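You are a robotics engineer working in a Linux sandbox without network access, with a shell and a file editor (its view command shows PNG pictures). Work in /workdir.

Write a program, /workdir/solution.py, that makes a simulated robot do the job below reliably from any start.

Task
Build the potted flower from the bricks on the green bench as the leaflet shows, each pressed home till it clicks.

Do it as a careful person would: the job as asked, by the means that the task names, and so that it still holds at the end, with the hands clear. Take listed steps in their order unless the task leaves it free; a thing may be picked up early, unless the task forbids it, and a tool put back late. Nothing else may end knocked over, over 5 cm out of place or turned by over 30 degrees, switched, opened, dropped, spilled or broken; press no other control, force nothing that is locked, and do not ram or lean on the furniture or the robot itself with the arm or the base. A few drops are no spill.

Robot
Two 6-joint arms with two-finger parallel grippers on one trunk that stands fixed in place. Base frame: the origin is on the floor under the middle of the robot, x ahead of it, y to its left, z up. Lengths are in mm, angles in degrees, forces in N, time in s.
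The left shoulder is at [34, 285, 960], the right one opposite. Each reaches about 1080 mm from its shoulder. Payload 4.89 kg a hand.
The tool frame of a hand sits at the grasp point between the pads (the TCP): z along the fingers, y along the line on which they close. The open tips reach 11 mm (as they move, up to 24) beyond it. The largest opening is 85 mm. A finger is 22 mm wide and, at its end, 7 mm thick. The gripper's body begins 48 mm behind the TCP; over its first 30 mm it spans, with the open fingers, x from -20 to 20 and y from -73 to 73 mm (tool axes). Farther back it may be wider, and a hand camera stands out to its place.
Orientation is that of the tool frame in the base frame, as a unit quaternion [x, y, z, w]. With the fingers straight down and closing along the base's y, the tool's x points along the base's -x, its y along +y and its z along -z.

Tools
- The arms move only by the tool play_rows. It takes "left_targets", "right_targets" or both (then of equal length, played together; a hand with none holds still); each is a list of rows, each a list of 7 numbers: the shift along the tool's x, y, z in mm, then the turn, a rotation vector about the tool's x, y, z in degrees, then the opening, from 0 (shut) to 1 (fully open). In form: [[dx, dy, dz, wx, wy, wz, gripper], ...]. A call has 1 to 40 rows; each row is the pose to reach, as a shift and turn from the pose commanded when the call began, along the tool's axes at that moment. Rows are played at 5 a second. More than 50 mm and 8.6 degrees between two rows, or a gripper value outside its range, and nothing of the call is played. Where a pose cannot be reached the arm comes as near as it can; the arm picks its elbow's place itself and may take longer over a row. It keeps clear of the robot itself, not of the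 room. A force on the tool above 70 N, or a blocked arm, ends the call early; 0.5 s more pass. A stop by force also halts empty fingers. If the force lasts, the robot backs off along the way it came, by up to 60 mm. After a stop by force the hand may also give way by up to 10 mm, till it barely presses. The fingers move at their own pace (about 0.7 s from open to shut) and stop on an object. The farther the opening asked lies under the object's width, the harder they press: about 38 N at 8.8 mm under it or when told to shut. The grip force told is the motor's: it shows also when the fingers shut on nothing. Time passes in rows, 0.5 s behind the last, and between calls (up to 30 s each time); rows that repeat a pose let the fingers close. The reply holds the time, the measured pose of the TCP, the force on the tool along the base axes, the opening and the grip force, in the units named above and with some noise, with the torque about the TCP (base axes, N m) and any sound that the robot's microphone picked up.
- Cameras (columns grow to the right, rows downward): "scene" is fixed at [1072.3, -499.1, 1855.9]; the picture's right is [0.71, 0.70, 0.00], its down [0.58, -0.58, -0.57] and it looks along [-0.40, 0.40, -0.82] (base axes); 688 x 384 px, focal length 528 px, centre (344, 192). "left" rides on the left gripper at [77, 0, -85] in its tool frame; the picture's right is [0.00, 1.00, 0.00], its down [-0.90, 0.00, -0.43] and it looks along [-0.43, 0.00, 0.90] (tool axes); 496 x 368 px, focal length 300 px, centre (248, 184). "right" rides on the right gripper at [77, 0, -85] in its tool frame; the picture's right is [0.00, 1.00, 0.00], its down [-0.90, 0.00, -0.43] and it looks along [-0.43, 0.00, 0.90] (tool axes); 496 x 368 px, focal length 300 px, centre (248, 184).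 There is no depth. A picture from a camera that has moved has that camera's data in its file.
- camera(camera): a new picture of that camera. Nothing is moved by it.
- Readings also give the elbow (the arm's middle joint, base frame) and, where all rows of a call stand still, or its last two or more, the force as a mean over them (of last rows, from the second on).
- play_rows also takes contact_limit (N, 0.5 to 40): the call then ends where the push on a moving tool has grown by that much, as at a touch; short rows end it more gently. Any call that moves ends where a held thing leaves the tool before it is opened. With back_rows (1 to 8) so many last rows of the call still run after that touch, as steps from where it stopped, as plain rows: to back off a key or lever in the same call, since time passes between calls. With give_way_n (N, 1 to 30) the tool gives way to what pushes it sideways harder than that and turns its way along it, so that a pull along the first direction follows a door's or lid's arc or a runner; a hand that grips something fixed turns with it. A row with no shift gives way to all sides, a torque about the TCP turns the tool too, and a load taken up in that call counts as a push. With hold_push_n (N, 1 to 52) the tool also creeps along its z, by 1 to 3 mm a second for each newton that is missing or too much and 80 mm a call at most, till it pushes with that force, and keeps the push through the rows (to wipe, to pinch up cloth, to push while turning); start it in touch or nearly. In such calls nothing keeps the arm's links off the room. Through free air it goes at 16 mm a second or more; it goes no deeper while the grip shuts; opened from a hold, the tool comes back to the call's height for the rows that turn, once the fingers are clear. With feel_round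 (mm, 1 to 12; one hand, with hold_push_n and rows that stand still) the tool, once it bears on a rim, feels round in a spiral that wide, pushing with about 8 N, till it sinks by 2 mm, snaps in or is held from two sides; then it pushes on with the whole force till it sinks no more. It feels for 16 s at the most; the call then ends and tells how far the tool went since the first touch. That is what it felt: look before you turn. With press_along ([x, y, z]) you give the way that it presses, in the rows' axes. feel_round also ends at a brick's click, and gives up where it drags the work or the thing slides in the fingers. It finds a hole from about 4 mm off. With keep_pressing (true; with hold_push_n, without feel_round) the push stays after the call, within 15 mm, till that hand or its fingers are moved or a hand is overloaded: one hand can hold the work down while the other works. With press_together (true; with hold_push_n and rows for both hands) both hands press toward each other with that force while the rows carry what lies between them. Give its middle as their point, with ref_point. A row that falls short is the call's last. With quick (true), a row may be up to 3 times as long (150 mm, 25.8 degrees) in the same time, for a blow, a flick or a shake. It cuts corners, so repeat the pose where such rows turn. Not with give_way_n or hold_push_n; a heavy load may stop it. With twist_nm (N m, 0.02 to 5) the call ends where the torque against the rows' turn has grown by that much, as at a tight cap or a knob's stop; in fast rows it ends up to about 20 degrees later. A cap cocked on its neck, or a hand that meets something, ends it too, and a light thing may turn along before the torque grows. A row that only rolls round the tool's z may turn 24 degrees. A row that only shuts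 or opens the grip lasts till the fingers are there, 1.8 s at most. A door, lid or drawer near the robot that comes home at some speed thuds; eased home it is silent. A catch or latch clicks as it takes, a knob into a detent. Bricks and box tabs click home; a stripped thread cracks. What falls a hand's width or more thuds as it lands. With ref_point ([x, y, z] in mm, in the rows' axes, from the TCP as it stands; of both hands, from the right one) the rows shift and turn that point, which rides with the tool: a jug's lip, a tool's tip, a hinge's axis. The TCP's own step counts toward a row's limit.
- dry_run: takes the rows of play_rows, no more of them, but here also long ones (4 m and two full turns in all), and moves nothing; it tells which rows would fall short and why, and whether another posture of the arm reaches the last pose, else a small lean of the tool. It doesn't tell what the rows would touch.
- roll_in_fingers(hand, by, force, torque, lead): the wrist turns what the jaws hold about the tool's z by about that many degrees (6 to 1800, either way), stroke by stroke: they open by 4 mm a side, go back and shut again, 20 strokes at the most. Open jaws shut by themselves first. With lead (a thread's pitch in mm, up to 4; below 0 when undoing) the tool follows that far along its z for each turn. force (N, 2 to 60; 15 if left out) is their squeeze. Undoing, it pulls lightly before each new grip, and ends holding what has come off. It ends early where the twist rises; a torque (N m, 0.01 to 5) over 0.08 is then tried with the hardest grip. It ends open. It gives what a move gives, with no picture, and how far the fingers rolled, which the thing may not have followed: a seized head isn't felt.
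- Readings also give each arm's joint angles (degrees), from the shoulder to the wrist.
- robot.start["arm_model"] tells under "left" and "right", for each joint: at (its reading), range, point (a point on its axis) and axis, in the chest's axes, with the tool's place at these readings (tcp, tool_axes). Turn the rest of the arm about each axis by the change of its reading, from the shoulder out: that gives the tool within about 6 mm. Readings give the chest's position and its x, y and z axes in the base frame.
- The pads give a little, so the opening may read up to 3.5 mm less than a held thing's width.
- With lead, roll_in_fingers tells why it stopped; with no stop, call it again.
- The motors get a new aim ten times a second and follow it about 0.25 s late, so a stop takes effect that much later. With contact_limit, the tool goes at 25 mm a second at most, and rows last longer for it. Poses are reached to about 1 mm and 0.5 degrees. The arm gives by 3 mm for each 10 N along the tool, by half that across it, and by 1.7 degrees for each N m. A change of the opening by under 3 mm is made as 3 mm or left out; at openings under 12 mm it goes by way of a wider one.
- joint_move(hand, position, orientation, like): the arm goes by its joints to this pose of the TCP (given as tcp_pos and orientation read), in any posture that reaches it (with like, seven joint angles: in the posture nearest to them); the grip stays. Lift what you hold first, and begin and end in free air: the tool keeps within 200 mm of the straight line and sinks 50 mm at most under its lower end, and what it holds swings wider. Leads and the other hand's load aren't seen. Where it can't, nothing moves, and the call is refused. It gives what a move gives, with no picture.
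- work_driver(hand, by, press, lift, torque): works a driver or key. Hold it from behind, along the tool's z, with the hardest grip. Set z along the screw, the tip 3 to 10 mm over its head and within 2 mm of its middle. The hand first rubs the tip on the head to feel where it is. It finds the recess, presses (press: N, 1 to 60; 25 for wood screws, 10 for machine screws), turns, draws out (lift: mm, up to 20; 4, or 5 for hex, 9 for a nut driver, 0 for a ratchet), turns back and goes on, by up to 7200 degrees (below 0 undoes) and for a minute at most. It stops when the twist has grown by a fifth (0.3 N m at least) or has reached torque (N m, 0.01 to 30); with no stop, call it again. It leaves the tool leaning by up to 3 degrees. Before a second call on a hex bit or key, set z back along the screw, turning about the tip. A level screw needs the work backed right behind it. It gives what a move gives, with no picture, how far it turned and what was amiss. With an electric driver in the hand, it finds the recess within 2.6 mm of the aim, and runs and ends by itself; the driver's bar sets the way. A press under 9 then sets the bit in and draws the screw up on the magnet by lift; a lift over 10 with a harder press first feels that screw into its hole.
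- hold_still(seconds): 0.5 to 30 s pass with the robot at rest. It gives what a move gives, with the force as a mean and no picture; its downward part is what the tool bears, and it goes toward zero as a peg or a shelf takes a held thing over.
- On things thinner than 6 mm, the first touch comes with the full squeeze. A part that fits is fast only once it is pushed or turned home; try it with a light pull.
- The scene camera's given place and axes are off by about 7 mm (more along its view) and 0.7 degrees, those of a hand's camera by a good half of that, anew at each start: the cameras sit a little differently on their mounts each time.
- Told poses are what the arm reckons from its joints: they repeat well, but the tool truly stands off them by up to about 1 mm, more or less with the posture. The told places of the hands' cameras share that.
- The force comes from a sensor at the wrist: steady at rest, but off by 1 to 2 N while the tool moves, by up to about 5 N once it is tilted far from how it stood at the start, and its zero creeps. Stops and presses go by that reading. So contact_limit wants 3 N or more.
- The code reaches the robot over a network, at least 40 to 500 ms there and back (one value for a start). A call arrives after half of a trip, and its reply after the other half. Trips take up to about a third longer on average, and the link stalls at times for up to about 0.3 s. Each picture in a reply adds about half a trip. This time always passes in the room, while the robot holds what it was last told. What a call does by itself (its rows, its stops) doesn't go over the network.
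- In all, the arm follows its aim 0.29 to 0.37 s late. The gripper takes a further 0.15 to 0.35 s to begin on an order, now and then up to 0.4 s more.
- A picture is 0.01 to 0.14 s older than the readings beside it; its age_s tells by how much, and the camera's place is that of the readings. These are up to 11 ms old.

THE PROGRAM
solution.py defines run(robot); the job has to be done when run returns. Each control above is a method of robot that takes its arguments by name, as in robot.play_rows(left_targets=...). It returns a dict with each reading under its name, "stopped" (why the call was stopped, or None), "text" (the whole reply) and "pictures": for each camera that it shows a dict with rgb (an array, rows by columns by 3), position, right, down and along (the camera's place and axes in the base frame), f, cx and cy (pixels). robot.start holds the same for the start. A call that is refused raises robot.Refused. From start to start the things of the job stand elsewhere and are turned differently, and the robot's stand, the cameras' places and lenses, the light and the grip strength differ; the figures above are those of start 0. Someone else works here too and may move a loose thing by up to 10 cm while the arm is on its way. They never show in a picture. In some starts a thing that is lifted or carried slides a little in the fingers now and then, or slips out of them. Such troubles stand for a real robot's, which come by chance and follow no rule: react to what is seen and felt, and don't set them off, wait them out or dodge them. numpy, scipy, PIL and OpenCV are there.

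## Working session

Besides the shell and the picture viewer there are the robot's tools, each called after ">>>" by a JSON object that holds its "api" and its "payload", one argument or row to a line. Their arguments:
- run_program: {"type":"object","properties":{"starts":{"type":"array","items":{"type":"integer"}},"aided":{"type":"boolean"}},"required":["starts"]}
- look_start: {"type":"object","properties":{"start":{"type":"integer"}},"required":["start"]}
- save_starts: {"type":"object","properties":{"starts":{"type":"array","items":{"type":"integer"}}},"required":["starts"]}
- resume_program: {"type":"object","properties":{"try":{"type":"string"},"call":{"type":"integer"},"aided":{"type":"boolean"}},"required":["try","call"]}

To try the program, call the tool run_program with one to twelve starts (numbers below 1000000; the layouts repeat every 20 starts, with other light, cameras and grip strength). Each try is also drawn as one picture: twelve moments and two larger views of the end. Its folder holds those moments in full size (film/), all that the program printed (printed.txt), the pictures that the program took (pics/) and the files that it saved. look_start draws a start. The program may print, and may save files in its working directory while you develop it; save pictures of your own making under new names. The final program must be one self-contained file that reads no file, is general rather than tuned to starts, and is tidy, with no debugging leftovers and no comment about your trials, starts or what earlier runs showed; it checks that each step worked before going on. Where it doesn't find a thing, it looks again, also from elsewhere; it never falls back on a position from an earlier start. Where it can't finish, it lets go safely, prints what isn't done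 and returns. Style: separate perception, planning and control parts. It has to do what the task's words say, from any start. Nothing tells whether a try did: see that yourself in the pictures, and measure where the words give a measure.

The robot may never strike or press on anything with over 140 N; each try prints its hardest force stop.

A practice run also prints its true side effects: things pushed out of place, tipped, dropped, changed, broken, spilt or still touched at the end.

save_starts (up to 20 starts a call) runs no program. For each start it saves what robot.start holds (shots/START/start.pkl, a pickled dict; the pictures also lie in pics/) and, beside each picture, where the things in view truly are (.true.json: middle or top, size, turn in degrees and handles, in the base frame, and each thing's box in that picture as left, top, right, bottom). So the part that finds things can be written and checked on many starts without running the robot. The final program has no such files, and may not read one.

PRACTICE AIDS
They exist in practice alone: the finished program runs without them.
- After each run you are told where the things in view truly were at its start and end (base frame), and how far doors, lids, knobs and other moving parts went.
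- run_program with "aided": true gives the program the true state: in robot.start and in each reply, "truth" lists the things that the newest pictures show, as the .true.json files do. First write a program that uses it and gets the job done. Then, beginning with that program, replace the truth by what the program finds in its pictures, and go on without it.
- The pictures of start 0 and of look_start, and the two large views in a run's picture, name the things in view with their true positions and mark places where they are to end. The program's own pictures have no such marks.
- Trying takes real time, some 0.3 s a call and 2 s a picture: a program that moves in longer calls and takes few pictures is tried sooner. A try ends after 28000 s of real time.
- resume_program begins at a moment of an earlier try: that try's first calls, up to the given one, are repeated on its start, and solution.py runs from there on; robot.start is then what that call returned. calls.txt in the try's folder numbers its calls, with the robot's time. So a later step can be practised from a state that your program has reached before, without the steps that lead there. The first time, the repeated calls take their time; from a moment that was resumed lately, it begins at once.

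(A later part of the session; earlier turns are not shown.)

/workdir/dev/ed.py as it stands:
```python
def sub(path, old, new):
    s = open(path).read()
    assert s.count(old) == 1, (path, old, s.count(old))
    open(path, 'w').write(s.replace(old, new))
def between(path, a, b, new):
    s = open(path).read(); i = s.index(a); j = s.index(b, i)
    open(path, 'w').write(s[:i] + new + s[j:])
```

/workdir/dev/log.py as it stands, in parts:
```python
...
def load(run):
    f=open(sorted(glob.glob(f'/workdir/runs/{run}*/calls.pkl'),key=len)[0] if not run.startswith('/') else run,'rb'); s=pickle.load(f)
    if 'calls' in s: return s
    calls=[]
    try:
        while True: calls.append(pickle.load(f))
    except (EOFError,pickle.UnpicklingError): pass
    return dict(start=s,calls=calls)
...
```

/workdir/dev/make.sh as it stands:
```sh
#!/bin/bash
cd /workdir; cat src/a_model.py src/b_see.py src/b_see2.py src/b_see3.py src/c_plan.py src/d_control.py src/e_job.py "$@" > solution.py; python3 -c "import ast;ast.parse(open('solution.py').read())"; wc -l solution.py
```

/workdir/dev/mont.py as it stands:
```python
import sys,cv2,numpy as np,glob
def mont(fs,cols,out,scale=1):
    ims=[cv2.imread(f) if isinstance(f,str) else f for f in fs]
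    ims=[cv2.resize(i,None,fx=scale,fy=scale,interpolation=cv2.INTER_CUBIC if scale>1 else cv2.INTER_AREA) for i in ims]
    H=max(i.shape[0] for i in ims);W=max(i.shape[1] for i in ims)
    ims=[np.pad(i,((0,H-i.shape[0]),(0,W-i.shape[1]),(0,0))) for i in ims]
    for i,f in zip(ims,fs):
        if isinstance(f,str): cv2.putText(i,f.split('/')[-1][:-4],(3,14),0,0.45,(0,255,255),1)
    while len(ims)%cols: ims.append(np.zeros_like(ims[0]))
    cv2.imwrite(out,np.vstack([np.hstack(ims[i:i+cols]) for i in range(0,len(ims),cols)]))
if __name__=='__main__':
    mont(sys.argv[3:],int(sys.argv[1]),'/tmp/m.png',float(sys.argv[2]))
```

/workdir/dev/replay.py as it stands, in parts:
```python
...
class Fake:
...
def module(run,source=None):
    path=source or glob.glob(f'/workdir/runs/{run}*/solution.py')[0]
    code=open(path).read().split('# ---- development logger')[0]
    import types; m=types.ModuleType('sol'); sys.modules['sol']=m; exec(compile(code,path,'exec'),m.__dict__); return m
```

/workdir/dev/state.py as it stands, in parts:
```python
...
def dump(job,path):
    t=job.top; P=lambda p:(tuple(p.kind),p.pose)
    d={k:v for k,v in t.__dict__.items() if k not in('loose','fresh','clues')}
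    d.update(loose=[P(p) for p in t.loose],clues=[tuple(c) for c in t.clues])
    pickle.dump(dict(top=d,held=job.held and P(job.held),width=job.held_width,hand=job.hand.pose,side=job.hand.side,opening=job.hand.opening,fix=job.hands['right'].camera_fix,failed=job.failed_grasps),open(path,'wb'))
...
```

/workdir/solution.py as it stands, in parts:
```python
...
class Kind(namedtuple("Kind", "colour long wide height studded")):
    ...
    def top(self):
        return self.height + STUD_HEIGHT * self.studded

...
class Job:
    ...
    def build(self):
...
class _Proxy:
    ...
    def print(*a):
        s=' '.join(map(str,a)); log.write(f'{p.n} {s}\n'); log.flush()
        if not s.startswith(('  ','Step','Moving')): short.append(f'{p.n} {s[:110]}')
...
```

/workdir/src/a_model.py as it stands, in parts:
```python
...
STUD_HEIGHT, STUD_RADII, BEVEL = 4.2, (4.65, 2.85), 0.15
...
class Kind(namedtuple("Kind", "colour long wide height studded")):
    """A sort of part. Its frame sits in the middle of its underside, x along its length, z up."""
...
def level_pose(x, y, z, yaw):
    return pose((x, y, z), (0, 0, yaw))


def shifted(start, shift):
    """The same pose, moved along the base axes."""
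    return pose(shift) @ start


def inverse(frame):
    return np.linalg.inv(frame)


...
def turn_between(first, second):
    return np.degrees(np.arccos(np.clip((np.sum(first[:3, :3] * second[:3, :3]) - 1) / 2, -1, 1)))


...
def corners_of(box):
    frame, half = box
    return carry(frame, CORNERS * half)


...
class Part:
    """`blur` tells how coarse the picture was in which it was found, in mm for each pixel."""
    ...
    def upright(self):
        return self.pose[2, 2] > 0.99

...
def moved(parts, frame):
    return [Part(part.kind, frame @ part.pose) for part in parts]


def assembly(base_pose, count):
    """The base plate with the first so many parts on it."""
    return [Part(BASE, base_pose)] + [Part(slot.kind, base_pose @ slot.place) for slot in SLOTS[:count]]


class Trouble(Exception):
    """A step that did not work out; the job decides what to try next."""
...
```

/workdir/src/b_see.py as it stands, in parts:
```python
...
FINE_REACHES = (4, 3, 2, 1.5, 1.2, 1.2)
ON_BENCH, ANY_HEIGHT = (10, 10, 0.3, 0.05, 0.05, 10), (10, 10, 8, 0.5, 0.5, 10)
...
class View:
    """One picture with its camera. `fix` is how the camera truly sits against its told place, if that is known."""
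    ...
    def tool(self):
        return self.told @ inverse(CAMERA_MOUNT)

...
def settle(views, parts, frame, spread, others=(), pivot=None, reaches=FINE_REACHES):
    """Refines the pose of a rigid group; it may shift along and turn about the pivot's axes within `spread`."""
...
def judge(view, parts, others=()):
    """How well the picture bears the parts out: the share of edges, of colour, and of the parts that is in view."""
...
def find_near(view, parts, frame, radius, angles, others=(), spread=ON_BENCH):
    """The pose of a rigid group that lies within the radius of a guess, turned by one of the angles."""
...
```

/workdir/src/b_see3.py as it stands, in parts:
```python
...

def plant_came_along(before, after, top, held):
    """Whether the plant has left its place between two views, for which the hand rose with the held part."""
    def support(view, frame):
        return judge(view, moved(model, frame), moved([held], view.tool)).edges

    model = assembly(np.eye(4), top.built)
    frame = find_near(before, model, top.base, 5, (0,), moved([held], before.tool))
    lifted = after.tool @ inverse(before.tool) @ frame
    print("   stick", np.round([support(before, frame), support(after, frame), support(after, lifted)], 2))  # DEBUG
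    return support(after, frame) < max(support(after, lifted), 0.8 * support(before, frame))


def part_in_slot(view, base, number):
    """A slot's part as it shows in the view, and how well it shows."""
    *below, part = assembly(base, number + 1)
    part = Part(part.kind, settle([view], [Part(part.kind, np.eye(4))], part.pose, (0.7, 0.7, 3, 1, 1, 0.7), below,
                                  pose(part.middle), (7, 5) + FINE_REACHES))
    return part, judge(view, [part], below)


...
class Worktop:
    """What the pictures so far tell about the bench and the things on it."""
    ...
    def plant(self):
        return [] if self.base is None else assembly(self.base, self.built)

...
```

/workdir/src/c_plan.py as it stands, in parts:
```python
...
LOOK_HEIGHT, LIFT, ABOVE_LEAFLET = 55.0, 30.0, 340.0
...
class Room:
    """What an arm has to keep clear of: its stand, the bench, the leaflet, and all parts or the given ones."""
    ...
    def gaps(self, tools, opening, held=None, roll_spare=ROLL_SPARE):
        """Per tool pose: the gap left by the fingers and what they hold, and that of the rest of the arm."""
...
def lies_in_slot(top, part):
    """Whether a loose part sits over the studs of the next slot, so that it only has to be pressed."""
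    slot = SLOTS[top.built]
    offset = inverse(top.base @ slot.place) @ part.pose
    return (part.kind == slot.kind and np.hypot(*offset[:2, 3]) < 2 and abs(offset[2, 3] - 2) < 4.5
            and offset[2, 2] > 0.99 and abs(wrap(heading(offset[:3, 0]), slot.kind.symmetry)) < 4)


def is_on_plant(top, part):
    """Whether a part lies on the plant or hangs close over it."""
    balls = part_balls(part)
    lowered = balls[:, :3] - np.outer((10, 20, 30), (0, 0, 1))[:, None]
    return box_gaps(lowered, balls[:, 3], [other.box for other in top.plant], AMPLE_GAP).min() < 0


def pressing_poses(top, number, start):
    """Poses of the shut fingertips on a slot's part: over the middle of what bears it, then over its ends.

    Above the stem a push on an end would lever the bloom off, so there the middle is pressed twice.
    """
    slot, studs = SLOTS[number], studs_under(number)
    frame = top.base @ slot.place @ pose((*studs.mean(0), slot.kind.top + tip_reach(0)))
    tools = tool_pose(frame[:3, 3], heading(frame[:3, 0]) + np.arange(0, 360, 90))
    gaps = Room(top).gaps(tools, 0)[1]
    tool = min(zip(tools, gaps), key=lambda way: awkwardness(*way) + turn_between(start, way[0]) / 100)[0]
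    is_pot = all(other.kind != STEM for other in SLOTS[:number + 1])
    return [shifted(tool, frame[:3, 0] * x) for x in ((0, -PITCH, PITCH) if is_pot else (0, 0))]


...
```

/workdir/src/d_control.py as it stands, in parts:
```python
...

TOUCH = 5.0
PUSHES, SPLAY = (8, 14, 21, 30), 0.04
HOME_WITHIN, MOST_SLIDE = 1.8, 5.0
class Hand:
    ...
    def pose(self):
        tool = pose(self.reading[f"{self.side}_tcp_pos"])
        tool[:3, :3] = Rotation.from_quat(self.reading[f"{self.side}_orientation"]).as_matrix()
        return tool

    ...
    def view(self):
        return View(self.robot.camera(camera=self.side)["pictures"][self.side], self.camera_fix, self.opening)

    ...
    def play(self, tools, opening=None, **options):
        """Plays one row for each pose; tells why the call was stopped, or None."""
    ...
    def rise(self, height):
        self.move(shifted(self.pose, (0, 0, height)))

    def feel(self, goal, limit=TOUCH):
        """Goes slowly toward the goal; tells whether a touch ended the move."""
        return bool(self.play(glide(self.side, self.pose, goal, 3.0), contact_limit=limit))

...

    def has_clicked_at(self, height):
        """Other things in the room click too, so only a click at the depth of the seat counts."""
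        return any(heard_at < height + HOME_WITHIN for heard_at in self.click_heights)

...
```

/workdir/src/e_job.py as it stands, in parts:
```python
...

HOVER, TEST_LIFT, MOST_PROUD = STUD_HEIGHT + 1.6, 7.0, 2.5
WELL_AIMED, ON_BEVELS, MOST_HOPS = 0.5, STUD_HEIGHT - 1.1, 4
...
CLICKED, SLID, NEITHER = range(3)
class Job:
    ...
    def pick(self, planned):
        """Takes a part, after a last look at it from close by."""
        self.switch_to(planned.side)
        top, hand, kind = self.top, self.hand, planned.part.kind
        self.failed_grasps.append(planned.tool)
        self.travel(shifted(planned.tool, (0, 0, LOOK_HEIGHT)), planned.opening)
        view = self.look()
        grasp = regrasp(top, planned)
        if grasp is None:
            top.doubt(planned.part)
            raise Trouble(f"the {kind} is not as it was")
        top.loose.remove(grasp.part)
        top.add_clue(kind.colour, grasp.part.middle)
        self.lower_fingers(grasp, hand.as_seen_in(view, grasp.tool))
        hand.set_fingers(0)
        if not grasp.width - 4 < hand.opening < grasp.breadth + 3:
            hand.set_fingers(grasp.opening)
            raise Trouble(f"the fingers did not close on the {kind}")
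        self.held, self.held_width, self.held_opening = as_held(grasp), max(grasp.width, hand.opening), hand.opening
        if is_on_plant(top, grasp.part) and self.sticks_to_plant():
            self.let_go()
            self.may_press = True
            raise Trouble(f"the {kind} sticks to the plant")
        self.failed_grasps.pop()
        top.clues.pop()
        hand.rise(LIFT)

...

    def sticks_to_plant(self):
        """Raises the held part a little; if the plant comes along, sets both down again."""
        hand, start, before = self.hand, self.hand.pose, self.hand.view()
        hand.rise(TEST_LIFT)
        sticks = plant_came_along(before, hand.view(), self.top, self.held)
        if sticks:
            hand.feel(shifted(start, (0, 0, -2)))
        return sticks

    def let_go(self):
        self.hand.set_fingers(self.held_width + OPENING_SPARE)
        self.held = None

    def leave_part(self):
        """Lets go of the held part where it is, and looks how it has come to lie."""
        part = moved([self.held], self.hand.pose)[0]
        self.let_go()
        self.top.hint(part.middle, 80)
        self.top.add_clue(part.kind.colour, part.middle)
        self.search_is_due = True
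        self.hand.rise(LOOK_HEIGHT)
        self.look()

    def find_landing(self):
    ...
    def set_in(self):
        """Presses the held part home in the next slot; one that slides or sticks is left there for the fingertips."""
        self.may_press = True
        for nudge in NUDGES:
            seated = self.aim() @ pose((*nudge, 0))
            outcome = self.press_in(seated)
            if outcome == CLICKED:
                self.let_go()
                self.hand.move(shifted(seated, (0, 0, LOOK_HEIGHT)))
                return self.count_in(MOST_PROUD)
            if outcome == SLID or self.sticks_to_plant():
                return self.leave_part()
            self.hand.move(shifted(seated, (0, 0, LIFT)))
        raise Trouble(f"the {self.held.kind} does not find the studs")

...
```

View /tmp/m.png

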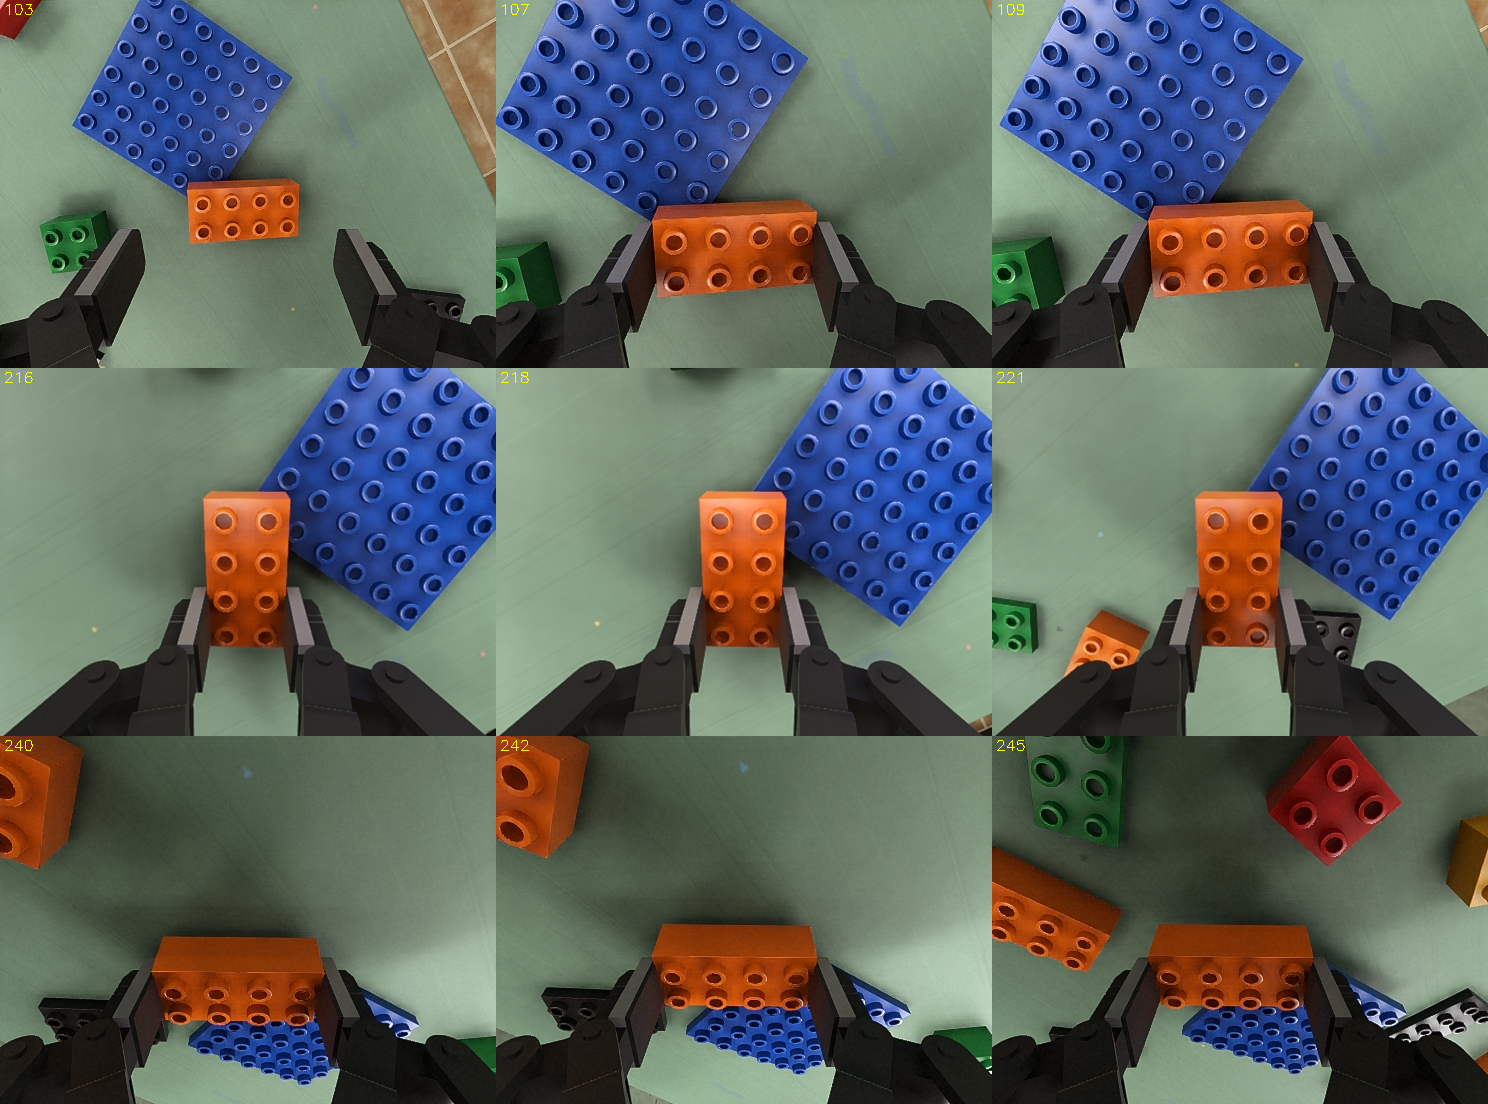

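```bash
cd /workdir; for s in 21 28 15 32 18; do echo == $s; grep -v "confirm\|first\|Moving" runs/017_start$s/log.txt | cut -c1-100 | sed 's/is pressed home.//; s/  */ /g' | tr '\n' ';' ; echo; done; grep -l "sticks to" runs/*/log.txt; grep -h " stick " runs/01[3-7]*/log.txt | wc -l
```

```text
== 21
35 0.0 right (0, 0, 0, 0) [695. -56. 743.] [-0. 0. 1.] [765. -45. 764.] [27. 0.];49 1.0 right (15, 0, 0, 0) [340. 129. 743.] [-0. 0. 1.] [362. 115. 766.] [-64. 15.];63 1.0 right (-15, 0, 0, 0) [855. 60. 743.] [-0. 0. 1.] [810. 26. 760.] [ 87. -15.];77 2.0 right (-30, 0, 0, 0) [874. 205. 749.] [-0. -0. 1.] [830. -33. 766.] [ 16. -30.];90 2.2 right (-30, 0, 0, 0) [782. 254. 749.] [ 0. -0. 1.] [594. 145. 762.] [ 42. -30.];104 5.0 left (15, 0, 0, 0) [948. 229. 749.] [-0. 0. 1.] [583. 235. 769.] [-109. 15.];135 touch [0.1 0.2 3.5];140 end 0.3 [0.2];143 Step 2: the orange 2x4 brick ;156 touch [-0.3 0.3 3.2];161 end -0.3 [-0.4];164 Step 2: the orange 2x4 brick ;176 touch [ 0.2 -0.4 3.8];181 end 0.1 [0.5];184 Step 3: the orange 2x4 brick ;197 touch [ 0. -0.2 3.1];202 end -0.2 [-0.5];205 Step 3: the orange 2x4 brick ;220 touch [ 0.5 -0.2 3.3];223 touch [-0.5 -0.2 3.2];226 touch [-0.3 -0. 3.6];231 end 0.4 [];236 end 0.2 [];239 stick [0.82 0.82 0.31];247 touch [ 0.1 -0.5 2.4];252 end 0.7 [];257 end 0.0 [];260 stick [0.83 0.83 0.31];268 touch [ 0.1 -0.1 2.8];273 end 1.5 [];278 end 1.5 [];281 stick [0.87 0.84 0.32];289 touch [0.5 0.1 1.8];294 end 0.6 [];299 end 0.5 [];302 stick [0.87 0.83 0.33];309 touch [ 0.9 -0.1 2.8];314 end 2.6 [];319 end 2.6 [];322 stick [0.85 0.86 0.32];330 touch [-0.2 0.4 2.5];335 end 2.5 [];340 end 2.5 [];343 stick [0.86 0.85 0.31];351 touch [-0.2 0.5 2.6];356 end 2.5 [];361 end 2.5 [];364 stick [0.87 0.85 0.34];372 touch [0.3 0.1 2.7];377 end 2.3 [];382 end 2.5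 [];385 stick [0.87 0.85 0.33];386 Trouble: the black 2x4 plate does not find the studs.;391 stick [0.84 0.82 0.32];413 touch [ 0. -0. 2.8];418 end -1.8 [-1.9];421 Step 4: the black 2x4 plate ;436 touch [-0.1 0.3 2.7];441 end -2.0 [-2.2];444 Step 4: the black 2x4 plate ;451 Trouble: the right arm was stopped in row 4 (right hand): the held thing left the tool.;452 The green 2x2 brick has slipped out of the fingers.;452 [535. -33. 824.];470 touch [-0.5 -0.7 3. ];474 end 0.1 [0.5];477 Step 5: the green 2x2 brick ;491 touch [ 0.1 -0.2 2.9];495 end 0.1 [0.];498 Step 6: the green 2x6 plate ;511 touch [ 0.9 -0.1 3.6];514 touch [0.2 1. 3.4];517 touch [0.3 0. 3.4];521 end 0.6 [0.5];524 Step 7: the green 2x2 brick ;537 touch [-0.2 -0.1 3.4];541 end 0.9 [0.9];544 Step 8: the red 2x4 brick ;556 touch [0.2 0.1 3.3];560 end 0.1 [0.];563 Step 9: the yellow 2x2 brick ;576 touch [0.3 0.6 2.2];578 end -0.3 [-0.4];581 Step 9: the red 2x2 brick ;595 touch [ 0.2 -0.5 2.5];597 end 0.2 [0.1];600 Step 9: the red 2x2 brick ;613 touch [0.1 0.2 3.8];618 end -0.4 [-0.6];621 Step 10: the red 2x4 brick ;636 touch [0.9 0. 3.1];639 touch [0.5 0. 3. ];643 end -0.4 [-0.5];646 Step 11: the white 2x2 tile ;646 The potted flower is built.;
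== 28
39 1.0 right (15, 0, 0, 0) [ 254. -162. 750.] [-0. 0. 1.] [272. 18. 764.] [51. 15.];51 1.0 right (15, 0, 0, 0) [933. -31. 750.] [-0. 0. 1.] [850. -63. 770.] [-149. 15.];64 5.3 right (55, 0, 0, 0) [547. 65. 750.] [-0. -0. 1.] [547. 30. 764.] [-66. 55.];90 touch [0.1 0.3 3.1];95 end -1.6 [-1.8];98 Step 2: the orange 2x4 brick ;111 touch [-0. 0.2 2.7];116 end -1.1 [-2.1];119 Step 2: the orange 2x4 brick ;133 touch [ 0.2 -0.2 4.5];138 end -2.1 [];143 end -2.0 [];146 stick [0.89 0.32 0.91];158 fingertips 0.1 [-0.1];161 Step 3: the orange 2x4 brick ;175 touch [0.2 0.3 3.4];180 slid -7.8 [];191 fingertips 0.2 [0.];194 Step 3: the orange 2x4 brick ;209 touch [-0.2 -0.6 2.5];214 slid -10.5 [];225 fingertips 0.2 [0.];228 Step 4: the black 2x4 plate ;244 touch [ 0.1 -0.4 3.7];249 slid -8.0 [];260 fingertips 0.1 [-0.1];263 Step 4: the black 2x4 plate ;276 touch [0.2 0.3 3.5];280 end -0.4 [0.5];283 Step 5: the green 2x2 brick ;297 touch [ 0.3 -0.7 3.6];300 touch [-0.1 -0.3 2.8];304 end -0.1 [-0.1];307 Step 6: the green 2x6 plate ;320 touch [-0.5 -0.1 4.4];323 touch [-0.6 -0.1 4.6];326 touch [-0.5 -0.1 4.4];329 touch [0.3 0.8 4.3];333 end 3.6 [];337 end 3.3 [];340 stick [0.84 0.8 0.39];348 touch [-0.1 0. 3.8];352 end 3.2 [];356 end -1.3 [-1.4];359 Step 7: the green 2x2 brick ;373 touch [ 0.1 -0.3 2.9];377 end -0.4 [-0.2];380 Step 8: the red 2x4 brick ;393 touch [0.6 0.1 3.2];396 touch [0.2 0.3 3.1];400 end -0.5 [-0.6];403 Step 9: the yellow 2x2 brick ;416 touch [0.2 0.1 1.6];418 end -0.2 [-0.2];421 Step 9: the red 2x2 brick ;434 touch [0.5 0. 1.5];436 end -0.9 [-0.9];439 Step 9: the red 2x2 brick ;446 Trouble: the right arm was stopped in row 6 (right hand): the held thing left the tool.;447 The red 2x4 brick has slipped out of the fingers.;447 [ 736. -118. 887.];463 touch [0.1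 0.1 3.8];468 slid -7.9 [-7.9];479 fingertips 0.4 [];487 fingertips 0.2 [];490 Step 10: the red 2x4 brick ;505 touch [ 0.3 -0. 3.4];509 end -0.9 [-1.1];512 Step 11: the white 2x2 tile ;512 The potted flower is built.;
== 15
37 1.0 right (-15, 0, 0, 0) [890. -15. 749.] [-0. 0. 1.] [851. -46. 763.] [ 10. -15.];49 1.0 right (15, 0, 0, 0) [ 967. -130. 749.] [-0. 0. 1.] [ 826. -139. 763.] [-70. 15.];75 touch [ 0.1 -0.4 3.9];80 end 0.6 [0.4];83 Step 2: the orange 2x4 brick ;96 touch [ 0.1 -0.2 3.3];101 end 0.2 [-0.];104 Step 2: the orange 2x4 brick ;117 touch [ 0.2 -0.2 4.2];122 end 0.0 [0.];125 Step 3: the orange 2x4 brick ;139 touch [0.4 0.5 3. ];144 end -0.3 [-0.4];147 Step 3: the orange 2x4 brick ;162 touch [0. 0.3 3.1];167 end -1.3 [-1.6];170 Step 4: the black 2x4 plate ;184 touch [-0.2 -0.7 3.2];187 touch [ 0.2 -0.5 3.2];190 touch [ 0.2 -0.2 3.2];195 end -1.4 [-0.2];198 Step 4: the black 2x4 plate ;211 touch [-0.8 -0. 5.2];214 touch [0.4 0.6 3.5];217 touch [0.4 0.3 3.5];220 touch [-0.4 -0.3 3.5];224 end 0.8 [0.8];227 Step 5: the green 2x2 brick ;242 touch [-0.1 0.8 4.1];245 touch [ 0.4 -0.3 4.5];248 touch [-0.4 0.4 3.1];251 touch [ 0.3 -0.6 3.1];255 end 0.2 [0.2];258 Step 6: the green 2x6 plate ;271 touch [ 0.2 -0.1 3.3];275 end 0.2 [0.2];278 Step 7: the green 2x2 brick ;291 touch [-0.2 0.3 4.1];295 end 4.1 [];299 end 4.1 [];302 stick [0.86 0.88 0.38];310 touch [-0.2 0.3 3.3];314 end 0.3 [0.3];317 Step 8: the red 2x4 brick ;330 touch [ 0.2 -0.5 3. ];334 end -0.2 [-0.2];337 Step 9: the yellow 2x2 brick ;350 touch [ 0. -0.4 2.6];352 end -0.2 [-0.3];355 Step 9: the red 2x2 brick ;368 touch [ 0. -0. 1.8];370 end -0.6 [-0.6];373 Step 9: the red 2x2 brick ;385 touch [ 0. -0.2 3.8];390 end 0.5 [3.8 0.3];393 Step 10: the red 2x4 brick ;407 touch [ 0.1 -0.2 3. ];411 end -0.3 [-0.1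];414 Step 11: the white 2x2 tile ;414 A joint may have sprung, so the flower gets a last press from the top.;421 fingertips 0.1 [];428 fingertips 0.2 [];430 The potted flower is built.;
== 32
36 0.0 right (0, 0, 0, 0) [574. 166. 743.] [0. 0. 1.] [615. 150. 764.] [75. -0.];51 1.0 right (-15, 0, 0, 0) [865. 61. 743.] [-0. 0. 1.] [807. 28. 761.] [ 34. -15.];65 2.3 right (35, 0, 0, 0) [888. 171. 749.] [-0. -0. 1.] [851. -56. 766.] [-110. 35.];93 touch [-0.4 -0. 4. ];98 end 0.6 [0.4];101 Step 2: the orange 2x4 brick ;114 touch [ 0.1 -0. 3.7];119 end -1.5 [-1.6];122 Step 2: the orange 2x4 brick ;135 touch [ 0.2 -0.6 3.8];138 touch [0. 0. 3.5];143 end -0.5 [-0.9];146 Step 3: the orange 2x4 brick ;159 touch [ 0.1 -0.2 3.1];164 end -1.7 [-2.];167 Step 3: the orange 2x4 brick ;182 touch [ 0.3 -0.1 3.8];187 end -2.1 [-2.3];190 Step 4: the black 2x4 plate ;205 touch [0.2 0.2 2.9];210 end -2.0 [-0.5];213 Step 4: the black 2x4 plate ;225 touch [ 0.3 -0.1 4.8];229 end 4.4 [];233 end 4.3 [];236 stick [0.76 0.66 0.35];243 touch [ 0.2 -0. 2.6];247 end 0.3 [-0.];250 Step 5: the green 2x2 brick ;264 touch [ 0.2 -0.1 3.1];268 end 0.2 [0.3];271 Step 6: the green 2x6 plate ;284 touch [ 0.5 -0.2 2.6];288 end -0.3 [-0.3];291 Step 7: the green 2x2 brick ;304 touch [0.6 0.1 2.9];308 end -0.2 [-0.1];311 Step 8: the red 2x4 brick ;324 touch [0.4 0.3 3.2];328 end 0.1 [0.1];331 Step 9: the yellow 2x2 brick ;345 touch [ 0. -0.4 3.3];347 end 0.2 [0.1];350 Step 9: the red 2x2 brick ;363 touch [-0.3 0.5 2.5];365 end -0.1 [0.];368 Step 9: the red 2x2 brick ;381 touch [-0.3 0.1 3.7];386 end 0.3 [0.2];389 Step 10: the red 2x4 brick ;404 touch [-0.3 -0. 3.3];408 end 0.1 [-0.1];411 Step 11: the white 2x2 tile ;411 The potted flower is built.;
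== 18
28 1.0 right (15, 0, 0, 0) [905. -25. 744.] [ 0. -0. 1.] [851. -44. 762.] [-195. 15.];42 2.0 right (-30, 0, 0, 0) [996. -62. 750.] [0. 0. 1.] [ 833. -182. 763.] [ 17. -30.];70 touch [0.7 0.3 3.3];73 touch [-0. 0. 3.];78 end -0.1 [-0.];81 Step 2: the orange 2x4 brick ;95 touch [ 0.8 -0.1 3.1];100 end -0.1 [-0.5];103 Step 2: the orange 2x4 brick ;116 touch [0.2 0.5 4.9];119 touch [-0.2 -0.4 4. ];124 end 0.3 [0.5];127 Step 3: the orange 2x4 brick ;140 touch [-0.2 -0.2 3. ];145 end -0.2 [-0.6];148 Step 3: the orange 2x4 brick ;162 touch [-0.2 -0. 2.7];167 end -1.6 [-1.9];170 Step 4: the black 2x4 plate ;185 touch [ 0. -0.1 2.8];190 end -1.9 [-0.5];193 Step 4: the black 2x4 plate ;207 touch [-0.3 0.5 2.6];211 end -0.3 [-0.4];214 Step 5: the green 2x2 brick ;229 touch [0.6 0.1 3.5];232 touch [0.3 0.1 3.2];236 end 0.2 [0.1];239 Step 6: the green 2x6 plate ;252 touch [0.2 0.3 3. ];256 end 0.1 [0.1];259 Step 7: the green 2x2 brick ;273 touch [ 0. -0.2 3.6];277 end 0.7 [0.6];280 Step 8: the red 2x4 brick ;293 touch [-0.1 0.2 2.7];297 end -0.4 [-0.4];300 Step 9: the yellow 2x2 brick ;313 touch [0.9 0. 3. ];315 end 0.0 [-0.1];318 Step 9: the red 2x2 brick ;330 touch [ 0.2 -0.1 2.2];332 end -0.1 [-0.1];335 Step 9: the red 2x2 brick ;348 touch [ 0.1 -0.1 3.4];353 end -0.0 [-0.2];356 Step 10: the red 2x4 brick ;371 touch [0.2 0.3 2.8];375 end -0.5 [-0.5];378 Step 11: the white 2x2 tile ;378 The potted flower is built.;
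runs/013_start31/log.txt
runs/017_start16/log.txt
89
```

```bash
cd /workdir; cat dev/replay.py dev/aimlog.py dev/common.py; ls /tmp/*.pkl; sed -n 78,90p runs/017_start16/calls.txt
```

```text
"""replay(run, source=None): runs a solution against a logged run as long as the calls agree."""
import sys,pickle,glob,time,numpy as np
sys.path.insert(0,'/workdir/dev')
from log import load,line
class Diverged(BaseException): pass
class Fake:
    class Refused(Exception): pass
    def __init__(s,L,stop=None): s.start=L['start']; s.calls=L['calls']; s.i=0; s.stop=stop
    def __getattr__(s,n):
        def g(**kw):
            if s.i>=len(s.calls) or s.i==s.stop: raise Diverged(f'end at {s.i}')
            name,k,r=s.calls[s.i]
            if name!=n or set(k)!=set(kw): raise Diverged(f'call {s.i}: {n} {list(kw)} vs {name} {list(k)}')
            for key in k:
                if 'targets' in key and np.abs(np.array(k[key][-1])-kw[key][-1]).max()>3: raise Diverged(f'call {s.i}: {kw[key][-1]} vs {k[key][-1]}')
            s.i+=1
            if 'refused' in r: raise s.Refused(r['refused'])
            return r
        return g
def module(run,source=None):
    path=source or glob.glob(f'/workdir/runs/{run}*/solution.py')[0]
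    code=open(path).read().split('# ---- development logger')[0]
    import types; m=types.ModuleType('sol'); sys.modules['sol']=m; exec(compile(code,path,'exec'),m.__dict__); return m
"""aimlog.py RUN a b: replays; for each aim look between calls a and b prints held pose and seat vs truth, and draws"""
import sys,os; sys.path.insert(0,'/workdir/dev')
from replay import *
import cv2
run=sys.argv[1]; a,b=map(int,sys.argv[2:4]); L=load(run); m=module(run,f'/workdir/runs/{run}/solution.py'); m.print=lambda *a:None
fake=Fake(L,b); job=m.Job(fake); old=m.seat_pose; out=[]
def seat(view,top,held):
    s=old(view,top,held); i=fake.i-1
    out.append(dict(i=i,base=top.base.copy(),built=top.built,held=(tuple(job.held.kind),job.held.pose),seat=s,fix=job.hand.camera_fix,opening=job.hand.opening))
    if i>=a: print(i,job.held.kind,'held',job.held.pose[:3,3].round(2).tolist(),np.round(np.degrees(job.held.pose[:2,2]),1),'seat',s[:3,3].round(2).tolist(),'base',top.base[:2,3].round(2).tolist())
    return s
m.seat_pose=seat
try: job.build()
except (Diverged,m.Trouble) as e: print(e)
pickle.dump(out,open(f'/tmp/aims_{run}.pkl','wb'))
import pickle,json,sys,time,os
for _f in ('a_model','b_see','b_see2','b_see3','c_plan','d_control','e_job'):
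    exec(compile(open(f'/workdir/src/{_f}.py').read(),f'/workdir/src/{_f}.py','exec'))
from mont import mont
np.set_printoptions(suppress=True,precision=2,linewidth=200)
NAMES={'blue base plate':BASE,'orange two-by-four brick':POT,'black two-by-four building plate':SOIL,'green two-by-two brick':STEM,'green two-by-six building plate':LEAVES,'red two-by-four brick':LONG_PETAL,'red two-by-two brick':SHORT_PETAL,'yellow two-by-two brick':HEART,'white two-by-two building tile':CAP}
def parts_of(truth): return [Part(NAMES[t['name']],level_pose(*t['centre'][:2],t['foot_top_z'][0],t['yaw'])) for t in truth if t['name'] in NAMES]
PAL=np.uint8([(255,0,255),(150,190,160),(128,128,128),(255,255,255),(0,0,0),(0,0,220),(0,128,255),(0,230,230),(0,120,0),(220,60,0)])
def lab(v):
    im=PAL[v.labels].copy(); im[~v.open_field]//=2; return im
def draw(v,groups,k=2,others=()):
    im=cv2.resize(np.uint8(v.rgb[...,::-1]),None,fx=k,fy=k,interpolation=cv2.INTER_CUBIC)
    for g in groups:
        p,_,_=visible_edges(v,g,[o for o in others if o not in g]); u=v.project(p); u=u[v.look_up(v.open_field,u)]
        for x,y in (u*k).astype(int): im[y:y+1,x:x+1]=(255,255,0)
    return im
def state(run,i):
    d=pickle.load(open(f'/tmp/st_{run}_{i}.pkl','rb')); top=Worktop(); top.__dict__.update(d['top']); P=lambda p:Part(Kind(*p[0]),p[1])
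    top.loose=[P(p) for p in top.loose]; top.clues=[Clue(*c) for c in top.clues]; d['held']=d['held'] and P(d['held']); return top,d
def view_of(L,i,fix=None):
    j=i; side=L['calls'][i][1]['camera']
    while L['calls'][j][0]=='camera': j-=1
    return View(L['calls'][i][2]['pictures'][side],fix,L['calls'][j][2][side+'_width'])
/tmp/aims_015_start13.pkl
/tmp/aims_015_start3.pkl
/tmp/aims_015_start6.pkl
/tmp/aims_015_start7.pkl
/tmp/aims_015_start8.pkl
/tmp/aims_016_start10.pkl
/tmp/aims_016_start12.pkl
/tmp/aims_016_start13.pkl
/tmp/aims_016_start14.pkl
/tmp/aims_016_start4.pkl
/tmp/aims_016_start9.pkl
/tmp/fix0.pkl
/tmp/fix11.pkl
/tmp/fix17.pkl
/tmp/fix_011_start0.pkl
/tmp/fix_012_start0.pkl
/tmp/fix_012_start1.pkl
/tmp/fix_012_start13.pkl
/tmp/fix_012_start2.pkl
/tmp/fix_012_start5.pkl
/tmp/probe.pkl
/tmp/res.pkl
/tmp/seatcases.pkl
/tmp/st_012_start13_35.pkl
/tmp/st_012_start13_373.pkl
/tmp/st_012_start13_93.pkl
/tmp/st_012_start19_336.pkl
/tmp/st_012_start19_452.pkl
/tmp/st_012_start2_431.pkl
/tmp/st_012_start2_437.pkl
/tmp/st_012_start2_465.pkl
/tmp/st_012_start2_489.pkl
/tmp/st_014_start13_159.pkl
/tmp/st_014_start13_44.pkl
/tmp/st_014_start13_48.pkl
/tmp/st_015_start13_100.pkl
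/tmp/st_015_start13_140.pkl
/tmp/st_015_start13_396.pkl
/tmp/st_015_start13_432.pkl
/tmp/st_015_start13_54.pkl
78 182.0 s play_rows
79 183.9 s play_rows
80 185.7 s play_rows
81 187.7 s play_rows
82 189.3 s hold_still
83 191.1 s play_rows
84 194.8 s play_rows
85 195.0 s camera
86 198.7 s play_rows
87 198.9 s camera
88 202.7 s play_rows
89 202.9 s camera
90 206.9 s play_rows
```

```bash
cd /workdir; cat > dev/sticklog.py <<'EOF'
import os; os.environ['OMP_NUM_THREADS']=os.environ['OPENBLAS_NUM_THREADS']='1'
import sys; sys.path.insert(0,'/workdir/dev')
from replay import *
for run in sys.argv[1:]:
    log=open(f'/workdir/runs/{run}/log.txt').read(); ns=[int(l.split()[0]) for l in log.split('\n') if ' stick [' in l]
    if not ns: continue
    L=load(run); m=module(run,f'/workdir/runs/{run}/solution.py'); m.print=lambda *a:None
    fake=Fake(L,max(ns)+1); job=m.Job(fake); old=m.plant_came_along; out=[]
    def pca(before,after,top,held):
        r=old(before,after,top,held); i=fake.i-1
        tr=[[(t['centre'][2],t['tilt']) for t in L['calls'][k][2].get('truth',[]) if 'base' in t['name']] for k in (i-2,i)]
        out.append(dict(run=run,i=i,base=top.base.copy(),built=top.built,held=(tuple(held.kind),held.pose),fix=job.hand.camera_fix,opening=job.hand.opening,pics=(before.picture,after.picture),said=r,truth=tr)); return r
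    m.plant_came_along=pca
    try: job.build()
    except (Diverged,m.Trouble) as e: print(run,e,len(out),len(ns))
    pickle.dump(out,open(f'/tmp/stick_{run}.pkl','wb'))
EOF
(python3 dev/sticklog.py 017_start16 017_start21 017_start28 017_start32 013_start31 014_start31 015_start3 &  python3 dev/sticklog.py 016_start12 016_start9 016_start4 015_start8 015_start7 015_start6 016_start10; wait)
```

```text
016_start12 end at 648 14 14
016_start9 end at 401 3 3
016_start4 end at 250 1 1
015_start8 end at 485 11 11
015_start7 end at 436 3 3
015_start6 end at 334 1 1
016_start10 end at 308 2 2
017_start16 end at 738 8 8
017_start21 end at 392 9 9
017_start28 end at 341 2 2
017_start32 end at 237 1 1
013_start31 end at 244 5 5
014_start31 end at 574 6 6
015_start3 end at 271 1 1
```

```bash
cd /workdir; cat > dev/t_stick.py <<'EOF'
import os; os.environ['OMP_NUM_THREADS']=os.environ['OPENBLAS_NUM_THREADS']='1'
import sys,glob; sys.path.insert(0,'/workdir/dev')
from common import *
def rise_of(before,after,top,held):
    model=assembly(np.eye(4),top.built); mid=pose(top.base[:3,3])
    H=lambda v:moved([held],v.tool)
    frame=find_near(before,model,top.base,10,(0,),H(before),ANY_HEIGHT)
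    frame=settle([before],model,frame,(2,2,2,3,3,1),H(before))
    lifted=after.tool@inverse(before.tool)@frame
    s=lambda v,f:judge(v,moved(model,f),H(v)).edges
    fits=[settle([after],model,g,(1,1,3,3,3,1),H(after),reaches=(7,5)+FINE_REACHES) for g in (frame,lifted)]
    sc=[s(after,f) for f in fits]; best=fits[int(np.argmax(sc))]
    return np.array([s(before,frame),s(after,frame),s(after,lifted),max(sc),(best-frame)[2,3],frame[2,3]-top.base[2,3],np.degrees(np.arccos(frame[2,2]))])
for f in sorted(glob.glob('/tmp/stick_*.pkl')):
    for c in pickle.load(open(f,'rb')):
        top=Worktop(); top.base=c['base']; top.built=c['built']; top.height=c['base'][2,3]; held=Part(Kind(*c['held'][0]),c['held'][1])
        b,a=(View(p,c['fix'],c['opening']) for p in c['pics'])
        tr=c['truth']; up=tr[0] and tr[1] and tr[1][0][0]-tr[0][0][0]
        print(c['run'],c['i'],c['built'],'L' if c['fix'] is None else 'R',int(c['said']),up,rise_of(b,a,top,held))
EOF
python3 dev/t_stick.py
```

```text
013_start31 64 0 R 0 0.0 [ 0.93  0.95  0.35  0.95 -0.11 -0.09  0.16]
013_start31 77 0 R 1 7.0 [ 0.91  0.38  0.94  0.94  6.1  -0.12  0.13]
013_start31 102 1 R 1 7.0 [0.94 0.4  0.91 0.91 6.39 0.05 0.13]
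013_start31 194 1 R 1 7.0 [0.86 0.43 0.85 0.85 6.9  0.23 0.37]
013_start31 242 1 R 1 7.0 [0.87 0.42 0.83 0.83 7.04 0.25 0.17]
014_start31 101 1 R 1 7.0 [0.94 0.37 0.94 0.94 6.92 0.19 0.25]
014_start31 242 4 R 0 0.0 [ 0.85  0.85  0.32  0.86  0.11 -0.02  0.36]
014_start31 303 5 R 0 0.0 [ 0.85  0.9   0.36  0.89 -0.03  0.27  0.68]
014_start31 324 5 R 1 6.0 [0.85 0.37 0.83 0.82 6.37 0.33 0.64]
014_start31 440 9 R 1 6.0 [0.85 0.51 0.84 0.84 5.41 0.51 0.23]
014_start31 572 13 R 0 0.0 [ 0.85  0.82  0.39  0.83 -0.04  0.33  0.35]
015_start3 269 6 R 0 0.0 [ 0.79  0.83  0.36  0.83  0.23 -0.03  0.32]
015_start6 332 9 R 1 6.0 [0.83 0.42 0.83 0.84 5.58 0.19 0.04]
015_start7 107 0 R 0 0.0 [ 0.91  0.92  0.3   0.91 -0.07 -0.04  0.42]
015_start7 426 14 R 0 0.0 [ 0.78  0.74  0.39  0.74  0.08 -0.14  0.47]
015_start7 434 14 R 0 0.0 [ 0.74  0.75  0.32  0.77  0.45 -0.91  0.57]
015_start8 88 0 R 0 0.0 [  0.49   0.3    0.33   0.52   2.64 -21.51   0.65]
015_start8 108 0 R 0 0.0 [ 0.87  0.84  0.3   0.85 -0.09  0.4   0.27]
015_start8 129 0 R 0 0.0 [ 0.9   0.87  0.27  0.87 -0.29  0.43  0.36]
015_start8 150 0 R 1 6.0 [0.89 0.35 0.86 0.85 6.15 0.09 0.25]
015_start8 292 5 R 0 0.0 [ 0.7   0.72  0.3   0.74  0.45 -0.34  0.49]
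015_start8 313 5 R 0 -1.0 [ 0.71  0.68  0.28  0.78 -0.06 -0.13  0.61]
015_start8 321 5 R 0 0.0 [ 0.75  0.79  0.33  0.78  0.76 -0.41  0.32]
015_start8 357 5 R 0 0.0 [ 0.73  0.75  0.33  0.76 -0.21 -0.11  0.51]
015_start8 378 5 R 0 0.0 [ 0.73  0.75  0.33  0.75  0.22 -0.72  0.58]
015_start8 386 5 R 0 0.0 [ 0.76  0.77  0.31  0.78  0.5  -0.07  0.53]
015_start8 483 8 R 0 0.0 [ 0.72  0.69  0.34  0.73  0.13 -0.26  0.2 ]
016_start10 267 7 R 0 0.0 [ 0.86  0.78  0.32  0.81  0.03 -0.38  0.35]
016_start10 306 8 R 0 0.0 [ 0.82  0.82  0.33  0.82 -0.18  0.02  0.29]
016_start12 188 4 R 0 0.0 [ 0.83  0.84  0.3   0.84 -0.02  0.22  0.33]
016_start12 209 4 R 0 0.0 [ 0.9   0.89  0.33  0.89 -0.04  0.13  0.16]
016_start12 230 4 R 0 0.0 [0.89 0.9  0.32 0.89 0.09 0.13 0.13]
016_start12 251 4 R 1 -1.0 [ 0.89  0.52  0.24  0.89 -0.55  0.75  0.65]
016_start12 476 14 R 0 0.0 [ 0.85  0.85  0.43  0.86 -0.17  0.3   0.52]
016_start12 495 14 R 0 0.0 [ 0.84  0.85  0.4   0.86 -0.05  0.36  0.61]
016_start12 514 14 R 0 0.0 [0.85 0.84 0.38 0.84 0.01 0.36 0.61]
016_start12 533 14 R 0 0.0 [0.84 0.86 0.39 0.85 0.24 0.23 0.65]
016_start12 552 14 R 0 0.0 [0.84 0.81 0.4  0.84 0.35 0.12 0.69]
016_start12 571 14 R 0 0.0 [0.85 0.84 0.41 0.84 0.31 0.15 0.55]
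016_start12 577 14 R 0 0.0 [0.84 0.83 0.4  0.85 0.39 0.46 0.54]
016_start12 608 14 R 0 0.0 [0.85 0.86 0.45 0.86 0.14 0.38 0.46]
016_start12 627 14 R 0 0.0 [0.83 0.83 0.38 0.84 0.49 0.14 0.55]
016_start12 646 14 R 0 0.0 [0.85 0.84 0.39 0.83 0.03 0.34 0.55]
016_start4 248 5 R 1 7.0 [0.9  0.36 0.89 0.89 7.21 0.47 0.77]
016_start9 87 0 R 0 0.0 [ 0.89  0.88  0.32  0.89  0.38 -0.1   0.25]
016_start9 108 0 R 1 7.0 [0.89 0.31 0.85 0.84 6.61 0.07 0.31]
016_start9 399 10 R 0 0.0 [ 0.77  0.76  0.35  0.79  0.27 -0.29  0.34]
017_start16 109 0 R 1 4.0 [ 0.96  0.59  0.49  0.95  3.5  -0.27  0.11]
017_start16 129 0 R 1 4.0 [ 0.89  0.5   0.32  0.89  3.37 -0.19  0.12]
017_start16 148 0 R 1 3.0 [ 0.96  0.5   0.54  0.96  2.77 -0.24  0.19]
017_start16 171 0 L 1 4.0 [ 0.95  0.4   0.29  0.95  3.39 -2.8   0.08]
017_start16 193 0 L 1 4.0 [ 0.96  0.42  0.22  0.97  3.57 -3.62  0.58]
017_start16 218 0 L 0 4.0 [ 0.96  0.58  0.45  0.74  1.5  -3.16  0.25]
017_start16 242 0 R 0 0.0 [ 0.9   0.9   0.32  0.92 -0.05 -0.3   0.14]
017_start16 736 0 R 0 0.0 [ 0.95  0.88  0.33  0.91 -0.11 10.36  0.25]
017_start21 238 4 R 0 0.0 [ 0.82  0.82  0.3   0.81 -0.1  -0.25  0.29]
017_start21 259 4 R 0 0.0 [ 0.83  0.83  0.32  0.83  0.02 -0.35  0.27]
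017_start21 280 4 R 0 0.0 [ 0.86  0.84  0.33  0.84 -0.01 -0.33  0.47]
017_start21 301 4 R 0 0.0 [ 0.86  0.83  0.31  0.84  0.14 -0.36  0.38]
017_start21 321 4 R 0 0.0 [ 0.86  0.86  0.33  0.86  0.08 -0.17  0.45]
017_start21 342 4 R 0 0.0 [ 0.86  0.85  0.31  0.84 -0.16  0.04  0.37]
017_start21 363 4 R 0 0.0 [ 0.86  0.85  0.34  0.86  0.03 -0.12  0.5 ]
017_start21 384 4 R 0 0.0 [ 0.87  0.86  0.31  0.85  0.06 -0.35  0.48]
017_start21 390 4 R 0 0.0 [ 0.84  0.83  0.33  0.83  0.49 -0.38  0.36]
017_start28 145 2 R 1 6.0 [0.91 0.35 0.92 0.92 6.29 0.34 0.86]
017_start28 339 8 R 0 0.0 [ 0.84  0.81  0.39  0.82 -0.1  -0.12  0.21]
017_start32 235 6 R 0 0.0 [ 0.76  0.73  0.34  0.75 -0.02 -0.39  0.66]
```

```bash
cd /workdir; cat > /tmp/e2.py <<'EOF'
import sys; sys.path.insert(0,'/workdir/dev')
from ed import *
between('src/b_see3.py','def plant_came_along','def part_in_slot','''def plant_came_along(before, after, top, held):
    """Whether the plant has left its place between two views, for which the hand rose with the held part."""
    def support(view, frame):
        return judge(view, moved(model, frame), moved([held], view.tool)).edges

    model = assembly(np.eye(4), top.built)
    frame = find_near(before, model, top.base, 15, (-6, 0, 6), moved([held], before.tool), before.spread)
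    lifted = after.tool @ inverse(before.tool) @ frame
    print("   stick", np.round([support(before, frame), support(after, frame), support(after, lifted)], 2))  # DEBUG
    return support(after, frame) < max(support(after, lifted), 0.8 * support(before, frame), 0.55)


''')
sub('src/c_plan.py','''def pressing_poses(''','''def prying_poses(top, side, tool, held, width):
    """Poses that lean a stuck part over its edge, in the direction in which the base plate gives most hold."""
    underside, options = corners_of(moved([held], tool)[0].box)[::2], []
    lean = np.degrees(np.arctan(50 / max(underside[:, 2].min() - top.height, 75)))
    for angle in range(0, 360, 20):
        way, axis = level_pose(0, 0, 0, angle)[:3, :2].T
        pivot = underside[(underside @ way).argmax()]
        tools = [pose(pivot, share * lean * axis) @ pose(-pivot) @ tool for share in np.linspace(0, 1, 25)]
        if Room(top, side).gaps(tools, width, None, 0)[1].min() > 0:
            options.append((((corners_of(top.plant[0].box) - pivot) @ way).max(), tools))
    return max(options, key=itemgetter(0), default=(0, [tool]))[1]


def pressing_poses(''')
sub('src/d_control.py','''    def has_clicked_at(''','''    def pry(self, tools):
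        """Leans through these poses under a light push, then lifts a little and comes back upright."""
        self.play(tools, hold_push_n=PRYING_PUSH, press_along=(-self.pose[2, :3]).tolist())
        count = 1 + min(range(len(tools)), key=lambda index: turn_between(tools[index], self.pose))
        lift = (0, 0, max(0.0, self.height - tools[count - 1][2, 3]) + STUD_HEIGHT + 3)
        self.play([shifted(tool, lift) for tool in [tools[count - 1], *tools[:count][::-3], tools[0], tools[0]]])

    def has_clicked_at(''')
sub('src/d_control.py','TOUCH = 5.0\n','TOUCH, PRYING_PUSH = 5.0, 6.0\n')
sub('src/e_job.py','''        if is_on_plant(top, grasp.part) and self.sticks_to_plant():
            self.let_go()''','''        if is_on_plant(top, grasp.part) and not self.comes_off_plant():
            self.let_go()''')
between('src/e_job.py','    def sticks_to_plant(','    def let_go(','''    def sticks_to_plant(self):
        """Raises the held part bit by bit; if the plant comes along, sets both down again."""
        hand, start, views = self.hand, self.hand.pose, [self.hand.view()]
        for height in TEST_LIFTS:
            hand.rise(height)
            views.append(hand.view())
            if plant_came_along(*views[-2:], self.top, self.held):
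                hand.feel(shifted(start, (0, 0, -LIFT - 5)))
                return True
        return False

    def comes_off_plant(self):
        """Lifts the held part off the plant; one that has caught on the wrong studs is pried off."""
        top, hand = self.top, self.hand
        if not self.sticks_to_plant():
            return True
        if lies_in_slot(top, moved([self.held], hand.pose)[0]):
            return False
        print(f"Prying the {self.held.kind} off the plant.")
        hand.pry(prying_poses(top, hand.side, hand.pose, self.held, self.held_width))
        return not self.sticks_to_plant()

''')
sub('src/e_job.py','HOVER, TEST_LIFT, MOST_PROUD = STUD_HEIGHT + 1.6, 7.0, 2.5','HOVER, TEST_LIFTS, MOST_PROUD = STUD_HEIGHT + 1.6, (7.0, 13.0), 2.5')
sub('src/e_job.py','''            if outcome == SLID or self.sticks_to_plant():
                return self.leave_part()
            self.hand.move''','''            has_sunk = self.hand.height < seated[2, 3] + HOME_WITHIN
            if outcome == SLID or self.sticks_to_plant():
                return self.leave_part()
            if has_sunk:
                raise Trouble(f"the {self.held.kind} has slid in the fingers")
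            self.hand.move''')
EOF
python3 /tmp/e2.py; dev/make.sh dev/wrap.py; cat > /tmp/t1.py <<'EOF'
import sys,glob; sys.path.insert(0,'/workdir/dev')
from common import *
import io,contextlib
for f in sorted(glob.glob('/tmp/stick_*.pkl')):
    for c in pickle.load(open(f,'rb')):
        top=Worktop(); top.base=c['base']; top.built=c['built']; top.height=c['base'][2,3]; held=Part(Kind(*c['held'][0]),c['held'][1])
        b,a=(View(p,c['fix'],c['opening']) for p in c['pics'])
        tr=c['truth']; up=tr[0] and tr[1] and tr[1][0][0]-tr[0][0][0]
        s=io.StringIO()
        with contextlib.redirect_stdout(s): r=plant_came_along(b,a,top,held)
        if r!=(up>1): print(c['run'],c['i'],r,up,s.getvalue())
EOF
python3 /tmp/t1.py
```

```text
2371 solution.py
016_start12 251 True -1.0    stick [0.86 0.52 0.21]

017_start16 736 True 0.0    stick [0.51 0.45 0.39]
```

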